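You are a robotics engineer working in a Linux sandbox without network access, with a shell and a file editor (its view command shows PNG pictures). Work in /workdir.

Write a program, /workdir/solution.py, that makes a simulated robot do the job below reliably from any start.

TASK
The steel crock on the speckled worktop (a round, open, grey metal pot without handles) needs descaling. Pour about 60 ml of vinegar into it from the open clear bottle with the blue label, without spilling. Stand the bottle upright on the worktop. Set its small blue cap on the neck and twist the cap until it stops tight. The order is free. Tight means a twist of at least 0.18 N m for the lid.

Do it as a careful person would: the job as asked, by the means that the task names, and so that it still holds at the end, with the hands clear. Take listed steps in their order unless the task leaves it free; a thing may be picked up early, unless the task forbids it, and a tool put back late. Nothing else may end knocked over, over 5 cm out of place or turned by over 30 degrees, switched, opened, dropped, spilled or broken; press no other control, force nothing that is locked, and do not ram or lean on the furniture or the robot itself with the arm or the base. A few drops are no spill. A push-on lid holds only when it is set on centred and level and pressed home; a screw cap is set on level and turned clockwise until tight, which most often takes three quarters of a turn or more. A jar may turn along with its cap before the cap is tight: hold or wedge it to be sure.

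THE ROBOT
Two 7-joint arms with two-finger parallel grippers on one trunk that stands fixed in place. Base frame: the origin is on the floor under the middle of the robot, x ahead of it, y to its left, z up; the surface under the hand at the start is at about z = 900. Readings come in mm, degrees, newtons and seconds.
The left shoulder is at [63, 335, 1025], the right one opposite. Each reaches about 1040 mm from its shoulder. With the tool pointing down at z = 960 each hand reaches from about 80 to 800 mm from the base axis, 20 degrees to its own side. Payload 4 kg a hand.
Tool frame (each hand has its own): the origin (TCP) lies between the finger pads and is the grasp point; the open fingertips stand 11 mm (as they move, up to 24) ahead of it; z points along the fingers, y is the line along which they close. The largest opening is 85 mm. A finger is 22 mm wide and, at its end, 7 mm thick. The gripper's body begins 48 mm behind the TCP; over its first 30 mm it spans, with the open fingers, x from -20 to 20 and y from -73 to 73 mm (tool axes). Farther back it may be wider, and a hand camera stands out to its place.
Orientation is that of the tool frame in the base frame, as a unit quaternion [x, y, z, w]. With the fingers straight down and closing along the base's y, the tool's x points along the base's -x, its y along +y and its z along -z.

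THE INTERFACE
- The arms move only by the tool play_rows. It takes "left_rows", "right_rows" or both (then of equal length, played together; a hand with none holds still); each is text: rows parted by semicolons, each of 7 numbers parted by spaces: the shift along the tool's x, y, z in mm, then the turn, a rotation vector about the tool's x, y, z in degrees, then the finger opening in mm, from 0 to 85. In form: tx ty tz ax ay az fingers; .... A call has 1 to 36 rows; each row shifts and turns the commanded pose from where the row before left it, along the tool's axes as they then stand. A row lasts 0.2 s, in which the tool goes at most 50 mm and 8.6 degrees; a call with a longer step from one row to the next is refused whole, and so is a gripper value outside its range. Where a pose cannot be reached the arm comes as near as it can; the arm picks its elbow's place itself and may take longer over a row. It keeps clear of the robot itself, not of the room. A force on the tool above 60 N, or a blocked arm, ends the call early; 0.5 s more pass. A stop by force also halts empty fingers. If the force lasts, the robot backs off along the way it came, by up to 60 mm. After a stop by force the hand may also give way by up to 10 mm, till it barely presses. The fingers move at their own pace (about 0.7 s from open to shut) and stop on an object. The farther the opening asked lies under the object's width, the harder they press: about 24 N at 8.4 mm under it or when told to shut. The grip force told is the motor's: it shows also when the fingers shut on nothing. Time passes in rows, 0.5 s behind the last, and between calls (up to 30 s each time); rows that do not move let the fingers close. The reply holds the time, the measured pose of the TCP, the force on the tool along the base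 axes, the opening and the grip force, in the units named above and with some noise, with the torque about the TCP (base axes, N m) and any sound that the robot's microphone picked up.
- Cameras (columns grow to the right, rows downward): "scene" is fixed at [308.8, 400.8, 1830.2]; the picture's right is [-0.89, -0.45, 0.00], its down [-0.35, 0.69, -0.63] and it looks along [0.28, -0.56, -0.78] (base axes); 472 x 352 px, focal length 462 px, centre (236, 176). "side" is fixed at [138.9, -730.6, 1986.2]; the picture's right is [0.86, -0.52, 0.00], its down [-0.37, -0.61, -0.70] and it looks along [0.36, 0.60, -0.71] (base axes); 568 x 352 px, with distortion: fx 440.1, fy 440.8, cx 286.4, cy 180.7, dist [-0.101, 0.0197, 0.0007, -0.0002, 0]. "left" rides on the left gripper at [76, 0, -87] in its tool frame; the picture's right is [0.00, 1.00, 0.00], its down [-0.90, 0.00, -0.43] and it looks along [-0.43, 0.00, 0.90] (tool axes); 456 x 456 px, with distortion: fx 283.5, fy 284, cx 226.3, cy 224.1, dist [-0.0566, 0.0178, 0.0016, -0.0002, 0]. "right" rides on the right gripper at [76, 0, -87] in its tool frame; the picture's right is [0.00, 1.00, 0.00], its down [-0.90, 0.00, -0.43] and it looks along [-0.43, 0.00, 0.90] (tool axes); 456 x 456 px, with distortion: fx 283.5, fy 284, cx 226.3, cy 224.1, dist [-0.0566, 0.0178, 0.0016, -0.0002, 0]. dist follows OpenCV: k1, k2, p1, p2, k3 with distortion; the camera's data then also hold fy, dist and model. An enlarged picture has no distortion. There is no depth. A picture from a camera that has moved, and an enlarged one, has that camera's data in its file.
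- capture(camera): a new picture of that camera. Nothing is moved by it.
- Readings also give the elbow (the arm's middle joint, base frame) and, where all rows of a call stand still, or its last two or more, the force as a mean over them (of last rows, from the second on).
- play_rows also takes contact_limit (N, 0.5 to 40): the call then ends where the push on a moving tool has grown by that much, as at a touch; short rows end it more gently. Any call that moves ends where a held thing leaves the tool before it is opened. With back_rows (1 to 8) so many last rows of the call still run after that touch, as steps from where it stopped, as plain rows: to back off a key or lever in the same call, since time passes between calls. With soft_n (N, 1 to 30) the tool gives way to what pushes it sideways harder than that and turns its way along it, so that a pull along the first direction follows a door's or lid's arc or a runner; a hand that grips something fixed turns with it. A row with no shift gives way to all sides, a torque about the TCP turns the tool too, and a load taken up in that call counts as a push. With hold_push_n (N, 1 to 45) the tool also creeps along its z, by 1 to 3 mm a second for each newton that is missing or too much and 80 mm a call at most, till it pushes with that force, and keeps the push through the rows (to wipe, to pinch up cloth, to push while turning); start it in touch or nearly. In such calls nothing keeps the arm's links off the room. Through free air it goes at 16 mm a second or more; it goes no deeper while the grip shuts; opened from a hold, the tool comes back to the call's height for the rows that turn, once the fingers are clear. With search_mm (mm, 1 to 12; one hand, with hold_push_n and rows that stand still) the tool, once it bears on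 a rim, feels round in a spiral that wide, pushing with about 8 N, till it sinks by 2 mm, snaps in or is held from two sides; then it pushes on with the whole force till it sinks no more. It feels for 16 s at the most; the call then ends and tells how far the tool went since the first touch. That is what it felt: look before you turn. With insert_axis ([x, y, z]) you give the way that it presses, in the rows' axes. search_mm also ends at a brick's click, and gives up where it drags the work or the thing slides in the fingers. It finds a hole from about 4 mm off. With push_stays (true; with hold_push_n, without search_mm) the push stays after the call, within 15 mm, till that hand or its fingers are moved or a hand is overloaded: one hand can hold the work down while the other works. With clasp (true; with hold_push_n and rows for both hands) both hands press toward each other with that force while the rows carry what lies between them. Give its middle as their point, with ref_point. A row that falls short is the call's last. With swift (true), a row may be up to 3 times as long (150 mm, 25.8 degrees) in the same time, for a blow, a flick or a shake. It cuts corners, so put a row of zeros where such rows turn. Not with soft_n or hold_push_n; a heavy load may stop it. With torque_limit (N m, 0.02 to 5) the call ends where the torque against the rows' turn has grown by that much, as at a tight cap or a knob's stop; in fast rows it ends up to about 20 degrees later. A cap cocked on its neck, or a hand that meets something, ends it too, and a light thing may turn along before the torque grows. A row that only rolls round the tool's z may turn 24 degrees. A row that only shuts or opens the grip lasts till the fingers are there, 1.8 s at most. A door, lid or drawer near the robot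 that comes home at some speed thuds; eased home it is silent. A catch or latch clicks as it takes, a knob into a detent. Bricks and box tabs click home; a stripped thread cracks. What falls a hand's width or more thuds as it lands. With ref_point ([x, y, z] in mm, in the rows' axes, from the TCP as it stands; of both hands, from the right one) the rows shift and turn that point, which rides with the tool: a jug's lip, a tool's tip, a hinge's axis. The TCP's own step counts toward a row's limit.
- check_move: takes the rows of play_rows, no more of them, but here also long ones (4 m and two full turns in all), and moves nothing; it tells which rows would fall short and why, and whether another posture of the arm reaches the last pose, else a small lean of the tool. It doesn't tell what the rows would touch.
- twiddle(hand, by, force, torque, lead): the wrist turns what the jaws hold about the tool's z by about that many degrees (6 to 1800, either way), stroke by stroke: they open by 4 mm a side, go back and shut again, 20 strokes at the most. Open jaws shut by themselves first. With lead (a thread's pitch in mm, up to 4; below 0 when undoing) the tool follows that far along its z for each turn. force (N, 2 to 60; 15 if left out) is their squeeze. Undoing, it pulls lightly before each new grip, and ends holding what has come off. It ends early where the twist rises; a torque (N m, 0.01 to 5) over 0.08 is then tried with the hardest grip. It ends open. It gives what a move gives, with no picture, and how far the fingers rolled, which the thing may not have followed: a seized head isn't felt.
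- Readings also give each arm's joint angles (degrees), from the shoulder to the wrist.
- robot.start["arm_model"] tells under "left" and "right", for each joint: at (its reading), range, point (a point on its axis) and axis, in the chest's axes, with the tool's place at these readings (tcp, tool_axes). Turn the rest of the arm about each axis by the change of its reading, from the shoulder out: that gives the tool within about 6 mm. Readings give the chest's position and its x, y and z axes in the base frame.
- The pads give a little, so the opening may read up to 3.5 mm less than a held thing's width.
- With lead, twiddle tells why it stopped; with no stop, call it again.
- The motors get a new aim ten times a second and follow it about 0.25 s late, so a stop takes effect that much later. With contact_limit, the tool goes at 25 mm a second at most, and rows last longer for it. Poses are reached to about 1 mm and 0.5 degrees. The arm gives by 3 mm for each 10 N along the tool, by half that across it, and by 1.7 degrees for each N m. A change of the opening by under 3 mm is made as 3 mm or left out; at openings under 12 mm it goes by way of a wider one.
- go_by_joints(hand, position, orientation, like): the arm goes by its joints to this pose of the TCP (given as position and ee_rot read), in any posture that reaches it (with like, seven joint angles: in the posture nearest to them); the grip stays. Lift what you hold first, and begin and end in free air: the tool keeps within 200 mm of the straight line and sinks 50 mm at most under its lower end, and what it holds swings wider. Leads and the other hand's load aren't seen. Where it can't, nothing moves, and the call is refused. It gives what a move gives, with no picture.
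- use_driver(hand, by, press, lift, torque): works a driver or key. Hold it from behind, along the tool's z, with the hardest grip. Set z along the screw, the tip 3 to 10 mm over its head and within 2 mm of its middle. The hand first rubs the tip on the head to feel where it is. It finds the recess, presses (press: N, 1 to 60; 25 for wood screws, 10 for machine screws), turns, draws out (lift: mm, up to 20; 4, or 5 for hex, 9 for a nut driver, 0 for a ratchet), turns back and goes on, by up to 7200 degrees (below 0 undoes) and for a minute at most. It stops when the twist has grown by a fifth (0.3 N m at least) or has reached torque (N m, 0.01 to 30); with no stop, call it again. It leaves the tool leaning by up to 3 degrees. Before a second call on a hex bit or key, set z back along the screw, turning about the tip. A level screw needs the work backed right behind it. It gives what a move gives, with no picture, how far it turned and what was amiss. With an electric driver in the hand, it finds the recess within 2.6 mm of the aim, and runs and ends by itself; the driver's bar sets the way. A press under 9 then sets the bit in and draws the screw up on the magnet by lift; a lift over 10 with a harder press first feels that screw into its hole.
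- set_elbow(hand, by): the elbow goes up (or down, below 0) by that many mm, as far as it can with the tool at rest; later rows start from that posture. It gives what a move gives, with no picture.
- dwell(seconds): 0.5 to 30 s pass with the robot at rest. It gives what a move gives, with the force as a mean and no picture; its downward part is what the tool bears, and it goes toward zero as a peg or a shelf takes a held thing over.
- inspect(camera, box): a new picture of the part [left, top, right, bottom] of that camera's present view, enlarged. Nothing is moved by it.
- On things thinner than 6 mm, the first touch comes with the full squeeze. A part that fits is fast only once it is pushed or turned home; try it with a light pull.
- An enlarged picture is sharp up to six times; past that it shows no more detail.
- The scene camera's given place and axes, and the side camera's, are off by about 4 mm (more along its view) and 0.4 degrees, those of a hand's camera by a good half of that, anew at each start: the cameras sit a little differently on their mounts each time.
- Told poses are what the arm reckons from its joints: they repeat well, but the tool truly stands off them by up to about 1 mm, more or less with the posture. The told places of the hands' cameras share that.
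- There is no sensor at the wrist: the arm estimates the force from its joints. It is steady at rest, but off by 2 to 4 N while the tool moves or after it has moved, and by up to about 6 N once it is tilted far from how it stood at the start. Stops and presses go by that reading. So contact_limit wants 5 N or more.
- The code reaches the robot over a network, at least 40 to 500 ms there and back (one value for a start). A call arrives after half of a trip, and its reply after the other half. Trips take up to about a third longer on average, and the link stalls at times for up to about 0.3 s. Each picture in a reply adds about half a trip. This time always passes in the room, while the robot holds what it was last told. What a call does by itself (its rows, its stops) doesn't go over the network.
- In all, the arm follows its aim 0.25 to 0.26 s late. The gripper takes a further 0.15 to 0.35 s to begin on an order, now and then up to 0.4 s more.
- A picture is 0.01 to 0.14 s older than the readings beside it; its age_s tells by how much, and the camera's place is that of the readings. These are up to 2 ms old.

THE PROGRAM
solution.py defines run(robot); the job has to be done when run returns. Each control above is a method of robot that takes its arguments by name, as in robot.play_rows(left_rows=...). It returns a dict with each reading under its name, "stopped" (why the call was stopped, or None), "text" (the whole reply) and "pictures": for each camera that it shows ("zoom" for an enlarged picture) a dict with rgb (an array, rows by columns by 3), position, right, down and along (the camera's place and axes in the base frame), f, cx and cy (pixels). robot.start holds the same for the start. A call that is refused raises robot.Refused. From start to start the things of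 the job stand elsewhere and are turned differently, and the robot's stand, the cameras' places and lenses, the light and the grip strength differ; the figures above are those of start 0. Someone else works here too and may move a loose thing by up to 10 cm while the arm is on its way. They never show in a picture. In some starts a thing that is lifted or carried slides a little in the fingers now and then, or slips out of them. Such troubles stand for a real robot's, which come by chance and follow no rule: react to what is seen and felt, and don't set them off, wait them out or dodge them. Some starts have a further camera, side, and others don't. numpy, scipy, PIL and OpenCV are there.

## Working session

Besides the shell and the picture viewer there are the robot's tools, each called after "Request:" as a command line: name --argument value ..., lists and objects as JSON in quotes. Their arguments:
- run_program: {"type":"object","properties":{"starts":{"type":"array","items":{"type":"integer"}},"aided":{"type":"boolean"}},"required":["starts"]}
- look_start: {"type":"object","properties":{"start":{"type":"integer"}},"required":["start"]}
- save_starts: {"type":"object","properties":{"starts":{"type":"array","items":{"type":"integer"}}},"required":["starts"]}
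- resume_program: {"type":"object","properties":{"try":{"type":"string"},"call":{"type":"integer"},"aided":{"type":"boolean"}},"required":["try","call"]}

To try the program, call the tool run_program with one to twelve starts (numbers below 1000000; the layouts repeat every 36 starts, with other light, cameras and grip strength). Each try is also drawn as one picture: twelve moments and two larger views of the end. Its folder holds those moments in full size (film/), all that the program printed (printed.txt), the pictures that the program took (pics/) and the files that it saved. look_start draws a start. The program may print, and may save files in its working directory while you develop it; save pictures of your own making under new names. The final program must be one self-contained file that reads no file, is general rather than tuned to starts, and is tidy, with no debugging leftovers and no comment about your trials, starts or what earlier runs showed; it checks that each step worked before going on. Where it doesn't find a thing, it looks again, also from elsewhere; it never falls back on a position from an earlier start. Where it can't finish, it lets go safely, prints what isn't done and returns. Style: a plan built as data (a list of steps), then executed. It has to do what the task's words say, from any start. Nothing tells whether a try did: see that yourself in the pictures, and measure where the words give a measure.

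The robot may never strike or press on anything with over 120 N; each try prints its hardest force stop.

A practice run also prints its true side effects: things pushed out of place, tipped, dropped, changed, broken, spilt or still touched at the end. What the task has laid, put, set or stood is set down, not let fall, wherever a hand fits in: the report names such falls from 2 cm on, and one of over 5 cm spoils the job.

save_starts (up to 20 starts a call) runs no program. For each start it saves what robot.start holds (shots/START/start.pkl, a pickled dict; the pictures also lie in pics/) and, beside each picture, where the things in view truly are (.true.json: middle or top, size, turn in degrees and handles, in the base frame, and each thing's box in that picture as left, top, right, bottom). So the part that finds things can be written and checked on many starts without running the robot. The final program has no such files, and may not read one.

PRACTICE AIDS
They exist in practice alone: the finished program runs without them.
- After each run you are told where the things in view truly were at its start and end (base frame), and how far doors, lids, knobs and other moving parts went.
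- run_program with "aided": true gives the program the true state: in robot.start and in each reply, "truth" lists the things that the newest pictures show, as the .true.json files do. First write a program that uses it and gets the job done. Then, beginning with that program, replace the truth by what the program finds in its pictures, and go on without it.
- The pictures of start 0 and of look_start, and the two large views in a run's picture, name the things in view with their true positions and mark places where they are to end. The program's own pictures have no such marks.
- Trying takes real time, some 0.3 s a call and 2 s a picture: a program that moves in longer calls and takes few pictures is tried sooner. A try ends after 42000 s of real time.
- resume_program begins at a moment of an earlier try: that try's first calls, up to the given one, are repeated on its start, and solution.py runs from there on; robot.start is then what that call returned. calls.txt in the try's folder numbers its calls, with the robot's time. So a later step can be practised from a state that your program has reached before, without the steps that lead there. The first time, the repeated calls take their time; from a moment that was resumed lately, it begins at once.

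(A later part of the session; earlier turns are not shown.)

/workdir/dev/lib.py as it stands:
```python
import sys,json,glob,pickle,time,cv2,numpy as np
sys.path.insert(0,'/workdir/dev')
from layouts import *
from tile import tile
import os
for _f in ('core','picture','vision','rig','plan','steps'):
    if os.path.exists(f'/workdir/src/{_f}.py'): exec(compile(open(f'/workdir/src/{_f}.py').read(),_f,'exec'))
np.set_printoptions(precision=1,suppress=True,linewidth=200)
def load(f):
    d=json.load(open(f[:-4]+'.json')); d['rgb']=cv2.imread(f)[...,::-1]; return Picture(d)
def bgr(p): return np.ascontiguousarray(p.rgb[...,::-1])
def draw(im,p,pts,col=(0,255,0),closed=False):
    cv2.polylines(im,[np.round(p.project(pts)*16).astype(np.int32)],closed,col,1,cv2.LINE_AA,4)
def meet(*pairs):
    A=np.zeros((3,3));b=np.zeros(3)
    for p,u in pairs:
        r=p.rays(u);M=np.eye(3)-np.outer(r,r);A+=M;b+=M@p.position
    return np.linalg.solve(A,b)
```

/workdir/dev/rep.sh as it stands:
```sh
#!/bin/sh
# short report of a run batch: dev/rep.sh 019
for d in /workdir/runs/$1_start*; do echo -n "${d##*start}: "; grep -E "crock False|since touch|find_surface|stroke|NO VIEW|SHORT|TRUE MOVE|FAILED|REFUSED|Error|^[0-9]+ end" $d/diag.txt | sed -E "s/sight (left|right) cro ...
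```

Request:
run_program --starts '[3030,3068,3105,3143,3180,3218,3256,3293,3330,3369,3406,3445]' --aided true

```text
start 3030: the program ran to its end; ended at 236 s after 128 calls; force stops 0; side effects: none; picture: runs/019_start3030/film.png
truly, at the start (base frame, mm): condiment bottle middle [666.0, -55.0, 993.0], turned -133.0 degrees; steel crock middle [793.0, -13.0, 962.0], turned -169.0 degrees; right kitchen unit worktop top [580.0, -568.0, 900.0], turned -90.0 degrees; mug middle [423.0, -371.0, 944.0], turned 79.0 degrees; lid middle [580.0, -30.0, 909.0], turned -90.0 degrees; spice jar middle [680.0, 200.0, 1554.0], turned -101.0 degrees
truly, at the end (base frame, mm): condiment bottle middle [459.0, -228.0, 993.0], turned 149.0 degrees; steel crock middle [793.0, -13.0, 962.0], turned -169.0 degrees; right kitchen unit worktop top [580.0, -568.0, 900.0], turned -90.0 degrees; lid middle [459.0, -228.0, 1080.0], turned -42.0 degrees; mug middle [423.0, -371.0, 944.0], turned 79.0 degrees
truly, parts that move: tap spout turns from 0 (shut) to 60 (open) degrees: 0 at the start, 0 to 0 on the way, 0 at the end; tap lever turns from 0 (shut) to 40 (open) degrees: 0 at the start, 0 to 0 on the way, 0 at the end
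take the bottle: the bottle slid in the fingers
Done.

start 3068: the program ran to its end; ended at 263 s after 114 calls; force stops 0; side effects: none; picture: runs/019_start3068/film.png
truly, at the start (base frame, mm): condiment bottle middle [372.0, 47.0, 993.0], turned 76.0 degrees; steel crock middle [737.0, 19.0, 962.0], turned 34.0 degrees; right kitchen unit worktop top [580.0, -568.0, 900.0], turned -90.0 degrees; mug middle [423.0, -351.0, 944.0], turned 79.0 degrees; lid middle [580.0, -30.0, 909.0], turned -90.0 degrees
truly, at the end (base frame, mm): condiment bottle middle [382.0, 174.0, 993.0], turned 42.0 degrees; steel crock middle [737.0, 19.0, 962.0], turned 34.0 degrees; right kitchen unit worktop top [580.0, -568.0, 900.0], turned -90.0 degrees; lid middle [382.0, 174.0, 1080.0], turned -7.0 degrees
truly, parts that move: tap lever turns from 0 (shut) to 40 (open) degrees: 0 at the start, 0 to 0 on the way, 0 at the end; tap spout turns from 0 (shut) to 60 (open) degrees: 0 at the start, 0 to 0 on the way, 0 at the end
Done.

start 3105: the program ran to its end; ended at 440 s after 213 calls; force stops 0; side effects: none; picture: runs/019_start3105/film.png
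truly, at the start (base frame, mm): condiment bottle middle [431.0, -86.0, 993.0], turned 96.0 degrees; steel crock middle [662.0, -149.0, 962.0], turned -5.0 degrees; right kitchen unit worktop top [630.0, -518.0, 900.0], turned -90.0 degrees; lid middle [630.0, 20.0, 909.0], turned -90.0 degrees
truly, at the end (base frame, mm): condiment bottle middle [485.0, -223.0, 993.0], turned 120.0 degrees; steel crock middle [662.0, -149.0, 962.0], turned -5.0 degrees; right kitchen unit worktop top [630.0, -518.0, 900.0], turned -90.0 degrees; lid middle [506.0, -12.0, 916.0], turned -90.0 degrees; mug middle [473.0, -558.0, 944.0], turned 79.0 degrees
truly, parts that move: tap spout turns from 0 (shut) to 60 (open) degrees: 0 at the start, 0 to 0 on the way, 0 at the end; tap lever turns from 0 (shut) to 40 (open) degrees: 0 at the start, 0 to 0 on the way, 0 at the end
take the cap: stopped in row 11 (right hand): the held thing left the tool; the commanded pose is now the measured one
take the cap: the cap is not where it was
take the cap: the cap is not to be seen
take the cap: the cap is not in the fingers
set the cap on the neck: the cap did not sink onto the neck
set the cap on the neck: the cap did not sink onto the neck
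set the cap on the neck: the cap did not sink onto the neck
set the cap on the neck: the cap did not sink onto the neck
set the cap on the neck: the cap did not sink onto the neck
set the cap on the neck: the cap did not sink onto the neck
Not done: set the cap on the neck; twist the cap tight; let go

start 3143: the program ran to its end; ended at 223 s after 110 calls; force stops 0; side effects: none; picture: runs/019_start3143/film.png
truly, at the start (base frame, mm): condiment bottle middle [417.0, -100.0, 993.0], turned -178.0 degrees; steel crock middle [593.0, -112.0, 962.0], turned 71.0 degrees; lid middle [630.0, 20.0, 909.0], turned -90.0 degrees
truly, at the end (base frame, mm): condiment bottle middle [439.0, -229.0, 993.0], turned -163.0 degrees; steel crock middle [593.0, -112.0, 962.0], turned 71.0 degrees; right kitchen unit worktop top [630.0, -518.0, 900.0], turned -90.0 degrees; lid middle [439.0, -229.0, 1080.0], turned -62.0 degrees; dishwasher program dial middle [333.0, -105.0, 777.0], turned to 0.0 degrees (shut 0.0, open 240.0); mug middle [473.0, -610.0, 944.0], turned 79.0 degrees
truly, parts that move: dishwasher program dial turns from 0 (shut) to 240 (open) degrees: 0 at the start, 0 to 0 on the way, 0 at the end
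Done.

start 3180: the program ran to its end; ended at 257 s after 118 calls; force stops 0; side effects: none; picture: runs/019_start3180/film.png
truly, at the start (base frame, mm): condiment bottle middle [545.0, 145.0, 993.0], turned 5.0 degrees; steel crock middle [786.0, 257.0, 962.0], turned -90.0 degrees; right kitchen unit worktop top [580.0, -468.0, 900.0], turned -90.0 degrees; lid middle [580.0, 70.0, 909.0], turned -90.0 degrees; mug middle [380.0, -363.0, 944.0], turned 79.0 degrees; tumbler middle [680.0, -53.0, 1558.0], turned 172.0 degrees; tumbler middle [680.0, -141.0, 1558.0], turned 11.0 degrees
truly, at the end (base frame, mm): condiment bottle middle [385.0, 71.0, 993.0], turned -55.0 degrees; steel crock middle [786.0, 257.0, 962.0], turned -90.0 degrees; lid middle [385.0, 71.0, 1080.0], turned 1.0 degrees
truly, parts that move: tap spout turns from 0 (shut) to 60 (open) degrees: 0 at the start, 0 to 0 on the way, 0 at the end; tap lever turns from 0 (shut) to 40 (open) degrees: 0 at the start, 0 to 0 on the way, 0 at the end
Done.

start 3218: the program ran to its end; ended at 223 s after 124 calls; force stops 0; side effects: none; picture: runs/019_start3218/film.png
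truly, at the start (base frame, mm): condiment bottle middle [520.0, -100.0, 993.0], turned 110.0 degrees; steel crock middle [798.0, -50.0, 962.0], turned 18.0 degrees; right kitchen unit worktop top [580.0, -518.0, 900.0], turned -90.0 degrees; mug middle [423.0, -384.0, 944.0], turned 79.0 degrees; lid middle [580.0, 20.0, 909.0], turned -90.0 degrees
truly, at the end (base frame, mm): condiment bottle middle [462.0, -229.0, 993.0], turned 74.0 degrees; steel crock middle [798.0, -50.0, 962.0], turned 18.0 degrees; right kitchen unit worktop top [580.0, -518.0, 900.0], turned -90.0 degrees; lid middle [462.0, -229.0, 1080.0], turned -34.0 degrees; mug middle [423.0, -384.0, 944.0], turned 79.0 degrees; dishwasher program dial middle [283.0, -105.0, 777.0], turned to 0.0 degrees (shut 0.0, open 240.0)
truly, parts that move: dishwasher program dial turns from 0 (shut) to 240 (open) degrees: 0 at the start, 0 to 0 on the way, 0 at the end
Done.

start 3256: the program ran to its end; ended at 248 s after 136 calls; force stops 0; side effects: none; picture: runs/019_start3256/film.png
truly, at the start (base frame, mm): condiment bottle middle [417.0, -72.0, 993.0], turned -169.0 degrees; steel crock middle [811.0, -50.0, 962.0], turned -12.0 degrees; right kitchen unit worktop top [630.0, -568.0, 900.0], turned -90.0 degrees; lid middle [630.0, -30.0, 909.0], turned -90.0 degrees
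truly, at the end (base frame, mm): condiment bottle middle [515.0, -230.0, 993.0], turned -138.0 degrees; steel crock middle [811.0, -50.0, 962.0], turned -12.0 degrees; right kitchen unit worktop top [630.0, -568.0, 900.0], turned -90.0 degrees; lid middle [515.0, -230.0, 1080.0], turned -43.0 degrees; mug middle [473.0, -594.0, 944.0], turned 79.0 degrees
take the cap: stopped in row 9 (right hand): the held thing left the tool; the commanded pose is now the measured one
take the cap: the cap lies elsewhere now
Done.

start 3293: the program ran to its end; ended at 260 s after 120 calls; force stops 0; side effects: none; picture: runs/019_start3293/film.png
truly, at the start (base frame, mm): condiment bottle middle [456.0, -9.0, 993.0], turned 174.0 degrees; steel crock middle [731.0, 154.0, 962.0], turned 88.0 degrees; right kitchen unit worktop top [630.0, -468.0, 900.0], turned -90.0 degrees; mug middle [473.0, -323.0, 944.0], turned 79.0 degrees; lid middle [630.0, 70.0, 909.0], turned -90.0 degrees
truly, at the end (base frame, mm): condiment bottle middle [468.0, -125.0, 993.0], turned 177.0 degrees; steel crock middle [731.0, 154.0, 962.0], turned 88.0 degrees; right kitchen unit worktop top [630.0, -468.0, 900.0], turned -90.0 degrees; lid middle [468.0, -125.0, 1080.0], turned -11.0 degrees; mug middle [473.0, -323.0, 944.0], turned 79.0 degrees
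Done.

start 3330: the program ran to its end; ended at 231 s after 115 calls; force stops 0; side effects: none; picture: runs/019_start3330/film.png
truly, at the start (base frame, mm): condiment bottle middle [586.0, -88.0, 993.0], turned -83.0 degrees; steel crock middle [772.0, 34.0, 962.0], turned 2.0 degrees; right kitchen unit worktop top [580.0, -518.0, 900.0], turned -90.0 degrees; mug middle [423.0, -318.0, 944.0], turned 79.0 degrees; lid middle [580.0, 20.0, 909.0], turned -90.0 degrees
truly, at the end (base frame, mm): condiment bottle middle [468.0, -178.0, 993.0], turned -106.0 degrees; steel crock middle [772.0, 34.0, 962.0], turned 2.0 degrees; right kitchen unit worktop top [580.0, -518.0, 900.0], turned -90.0 degrees; lid middle [468.0, -178.0, 1080.0], turned -2.0 degrees; mug middle [423.0, -318.0, 944.0], turned 79.0 degrees; dishwasher program dial middle [283.0, -105.0, 777.0], turned to 0.0 degrees (shut 0.0, open 240.0)
truly, parts that move: dishwasher program dial turns from 0 (shut) to 240 (open) degrees: 0 at the start, 0 to 0 on the way, 0 at the end
Done.

start 3369: the program ran to its end; ended at 258 s after 149 calls; force stops 0; side effects: vinegar tipped; spilled 14 ml or g; something was spilt; picture: runs/019_start3369/film.png
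truly, at the start (base frame, mm): condiment bottle middle [355.0, -64.0, 993.0], turned -133.0 degrees; steel crock middle [806.0, -14.0, 962.0], turned 122.0 degrees; right kitchen unit worktop top [630.0, -618.0, 900.0], turned -90.0 degrees; mug middle [473.0, -409.0, 944.0], turned 79.0 degrees
truly, at the end (base frame, mm): condiment bottle middle [770.0, -123.0, 926.0], turned -77.0 degrees; steel crock middle [806.0, -14.0, 962.0], turned 122.0 degrees; right kitchen unit worktop top [630.0, -618.0, 900.0], turned -90.0 degrees; tumbler middle [730.0, -115.0, 1558.0], turned 112.0 degrees; tumbler middle [730.0, -203.0, 1558.0], turned 172.0 degrees; spice jar middle [730.0, 150.0, 1554.0], turned -101.0 degrees; tumbler middle [730.0, -291.0, 1558.0], turned 11.0 degrees; spice jar middle [750.0, 100.0, 1554.0], turned -96.0 degrees; preserving jar middle [740.0, 40.0, 1577.0], turned -86.0 degrees; tumbler middle [840.0, -115.0, 1558.0], turned -80.0 degrees; preserving jar middle [770.0, 270.0, 1560.0], turned -99.0 degrees; wine glass middle [730.0, -370.0, 1600.0], turned -14.0 degrees; highball glass middle [840.0, -203.0, 1578.0], turned 116.0 degrees
truly, parts that move: dishwasher program dial turns from 0 (shut) to 240 (open) degrees: 0 at the start, 0 to 0 on the way, 0 at the end; tap spout turns from 0 (shut) to 60 (open) degrees: 0 at the start, 0 to 0 on the way, 0 at the end
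pour 60 ml into the crock: the bottle slid in the fingers
take the bottle: the bottle is not where it was
find the things: the bottle is not to be seen
find the things: the bottle is not to be seen
Not done: pour 60 ml into the crock; stand the bottle on the worktop; steady the bottle; take the cap; set the cap on the neck; twist the cap tight; let go

start 3406: the program ran to its end; ended at 262 s after 120 calls; force stops 0; side effects: none; picture: runs/019_start3406/film.png
truly, at the start (base frame, mm): condiment bottle middle [569.0, 80.0, 993.0], turned 0.0 degrees; steel crock middle [806.0, 211.0, 962.0], turned 174.0 degrees; right kitchen unit worktop top [580.0, -518.0, 900.0], turned -90.0 degrees; lid middle [580.0, 20.0, 909.0], turned -90.0 degrees; tumbler middle [680.0, -103.0, 1558.0], turned 172.0 degrees
truly, at the end (base frame, mm): condiment bottle middle [420.0, 73.0, 993.0], turned -17.0 degrees; steel crock middle [806.0, 211.0, 962.0], turned 174.0 degrees; right kitchen unit worktop top [580.0, -518.0, 900.0], turned -90.0 degrees; lid middle [420.0, 73.0, 1080.0], turned 28.0 degrees; dishwasher program dial middle [283.0, -105.0, 777.0], turned to 0.0 degrees (shut 0.0, open 240.0)
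truly, parts that move: tap spout turns from 0 (shut) to 60 (open) degrees: 0 at the start, 0 to 0 on the way, 0 at the end; tap lever turns from 0 (shut) to 40 (open) degrees: 0 at the start, 0 to 0 on the way, 0 at the end; dishwasher program dial turns from 0 (shut) to 240 (open) degrees: 0 at the start, 0 to 0 on the way, 0 at the end
Done.

start 3445: the program ran to its end; ended at 235 s after 119 calls; force stops 0; side effects: none; picture: runs/019_start3445/film.png
truly, at the start (base frame, mm): condiment bottle middle [608.0, -126.0, 993.0], turned -87.0 degrees; steel crock middle [807.0, -13.0, 962.0], turned -152.0 degrees; right kitchen unit worktop top [630.0, -518.0, 900.0], turned -90.0 degrees; lid middle [630.0, 20.0, 909.0], turned -90.0 degrees
truly, at the end (base frame, mm): condiment bottle middle [514.0, -185.0, 993.0], turned -137.0 degrees; steel crock middle [807.0, -13.0, 962.0], turned -152.0 degrees; right kitchen unit worktop top [630.0, -518.0, 900.0], turned -90.0 degrees; lid middle [514.0, -185.0, 1081.0], turned -2.0 degrees; dishwasher program dial middle [333.0, -105.0, 777.0], turned to 0.0 degrees (shut 0.0, open 240.0)
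truly, parts that move: dishwasher program dial turns from 0 (shut) to 240 (open) degrees: 0 at the start, 0 to 0 on the way, 0 at the end
Done.
```

```bash
cd /workdir; dev/rep.sh 019
```

```text
3030: 38 FAILED the bottle slid in the fingers;lv 39.5 0.74 ml 63;seat [0.3, 0.7, -11.5];120F;119F;18T;15T;10T;real 840;
3068: lv 41.0 0.61 ml 66;seat [-0.7, -0.3, 0.1];120F;120F;22T;9T;4T;real 903;
3105: 4 Cmiss;lv 37.0 0.57 ml 58;79 FAILED stopped in row 11 (right hand): the held thing left the tool; the commanded pose is now th;86 FAILED the cap is not where it was;99 FAILED the cap is not to be seen;146 FAILED the cap is not in the fingers;seat [0.2, 0.0, -0.2];171 FAILED the cap did not sink onto the neck;seat [0.0, -0.9, 0.0];178 FAILED the cap did not sink onto the neck;seat [0.7, 0.2, 0.1];185 FAILED the cap did not sink onto the neck;seat [-0.8, 0.0, -0.1];192 FAILED the cap did not sink onto the neck;seat [-0.4, -0.7, 0.0];199 FAILED the cap did not sink onto the neck;seat [-1.0, 0.1, 0.0];206 FAILED the cap did not sink onto the neck;real 1526;
3143: 4 Cmiss;lv 42.0 0.54 ml 68;seat [1.7, 3.4, -11.4];121F;119F;33T;4T;10T;real 777;
3180: 4 Cmiss;8 Cmiss;12 Cmiss;17 Cmiss;21 Cmiss;lv 40.5 1.56 ml 65;seat [0.6, -0.9, -0.2];120F;120F;22T;3T;4T;real 840;
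3218: 4 Cmiss;8 Cmiss;14 Cmiss;32 REF;33 REF;lv 39.0 1.29 ml 62;seat [-2.0, -2.7, -11.4];120F;120F;23T;6T;5T;real 768;
3256: 4 Cmiss;30 REF;lv 40.5 0.60 ml 65;80 FAILED stopped in row 9 (right hand): the held thing left the tool; the commanded pose is now the;87 FAILED the cap lies elsewhere now;seat [-2.5, -0.1, -11.4];120F;120F;32T;2T;8T;real 836;
3293: 25 REF;26 REF;lv 39.5 0.79 ml 63;seat [-1.3, -3.1, -11.5];120F;120F;22T;17T;1T;real 893;
3330: lv 40.0 0.56 ml 64;seat [-0.2, -0.4, -0.2];120F;120F;22T;13T;11F;real 813;
3369: 4 Cmiss;7 Cmiss;14 Cmiss;lv 39.5 0.49 ml 63;65 FAILED the bottle slid in the fingers;79 FAILED the bottle is not where it was;111 FAILED the bottle is not to be seen;149 FAILED the bottle is not to be seen;real 1080;
3406: 4 Cmiss;8 Cmiss;13 Cmiss;18 Cmiss;21 Cmiss;lv 39.5 1.36 ml 63;seat [0.0, -0.6, -0.1];120F;120F;24T;7T;4T;real 902;
3445: 5 Cmiss;10 Cmiss;16 Cmiss;lv 42.0 0.46 ml 68;seat [1.4, -1.2, -11.4];120F;120F;30T;3T;6T;real 756;
```

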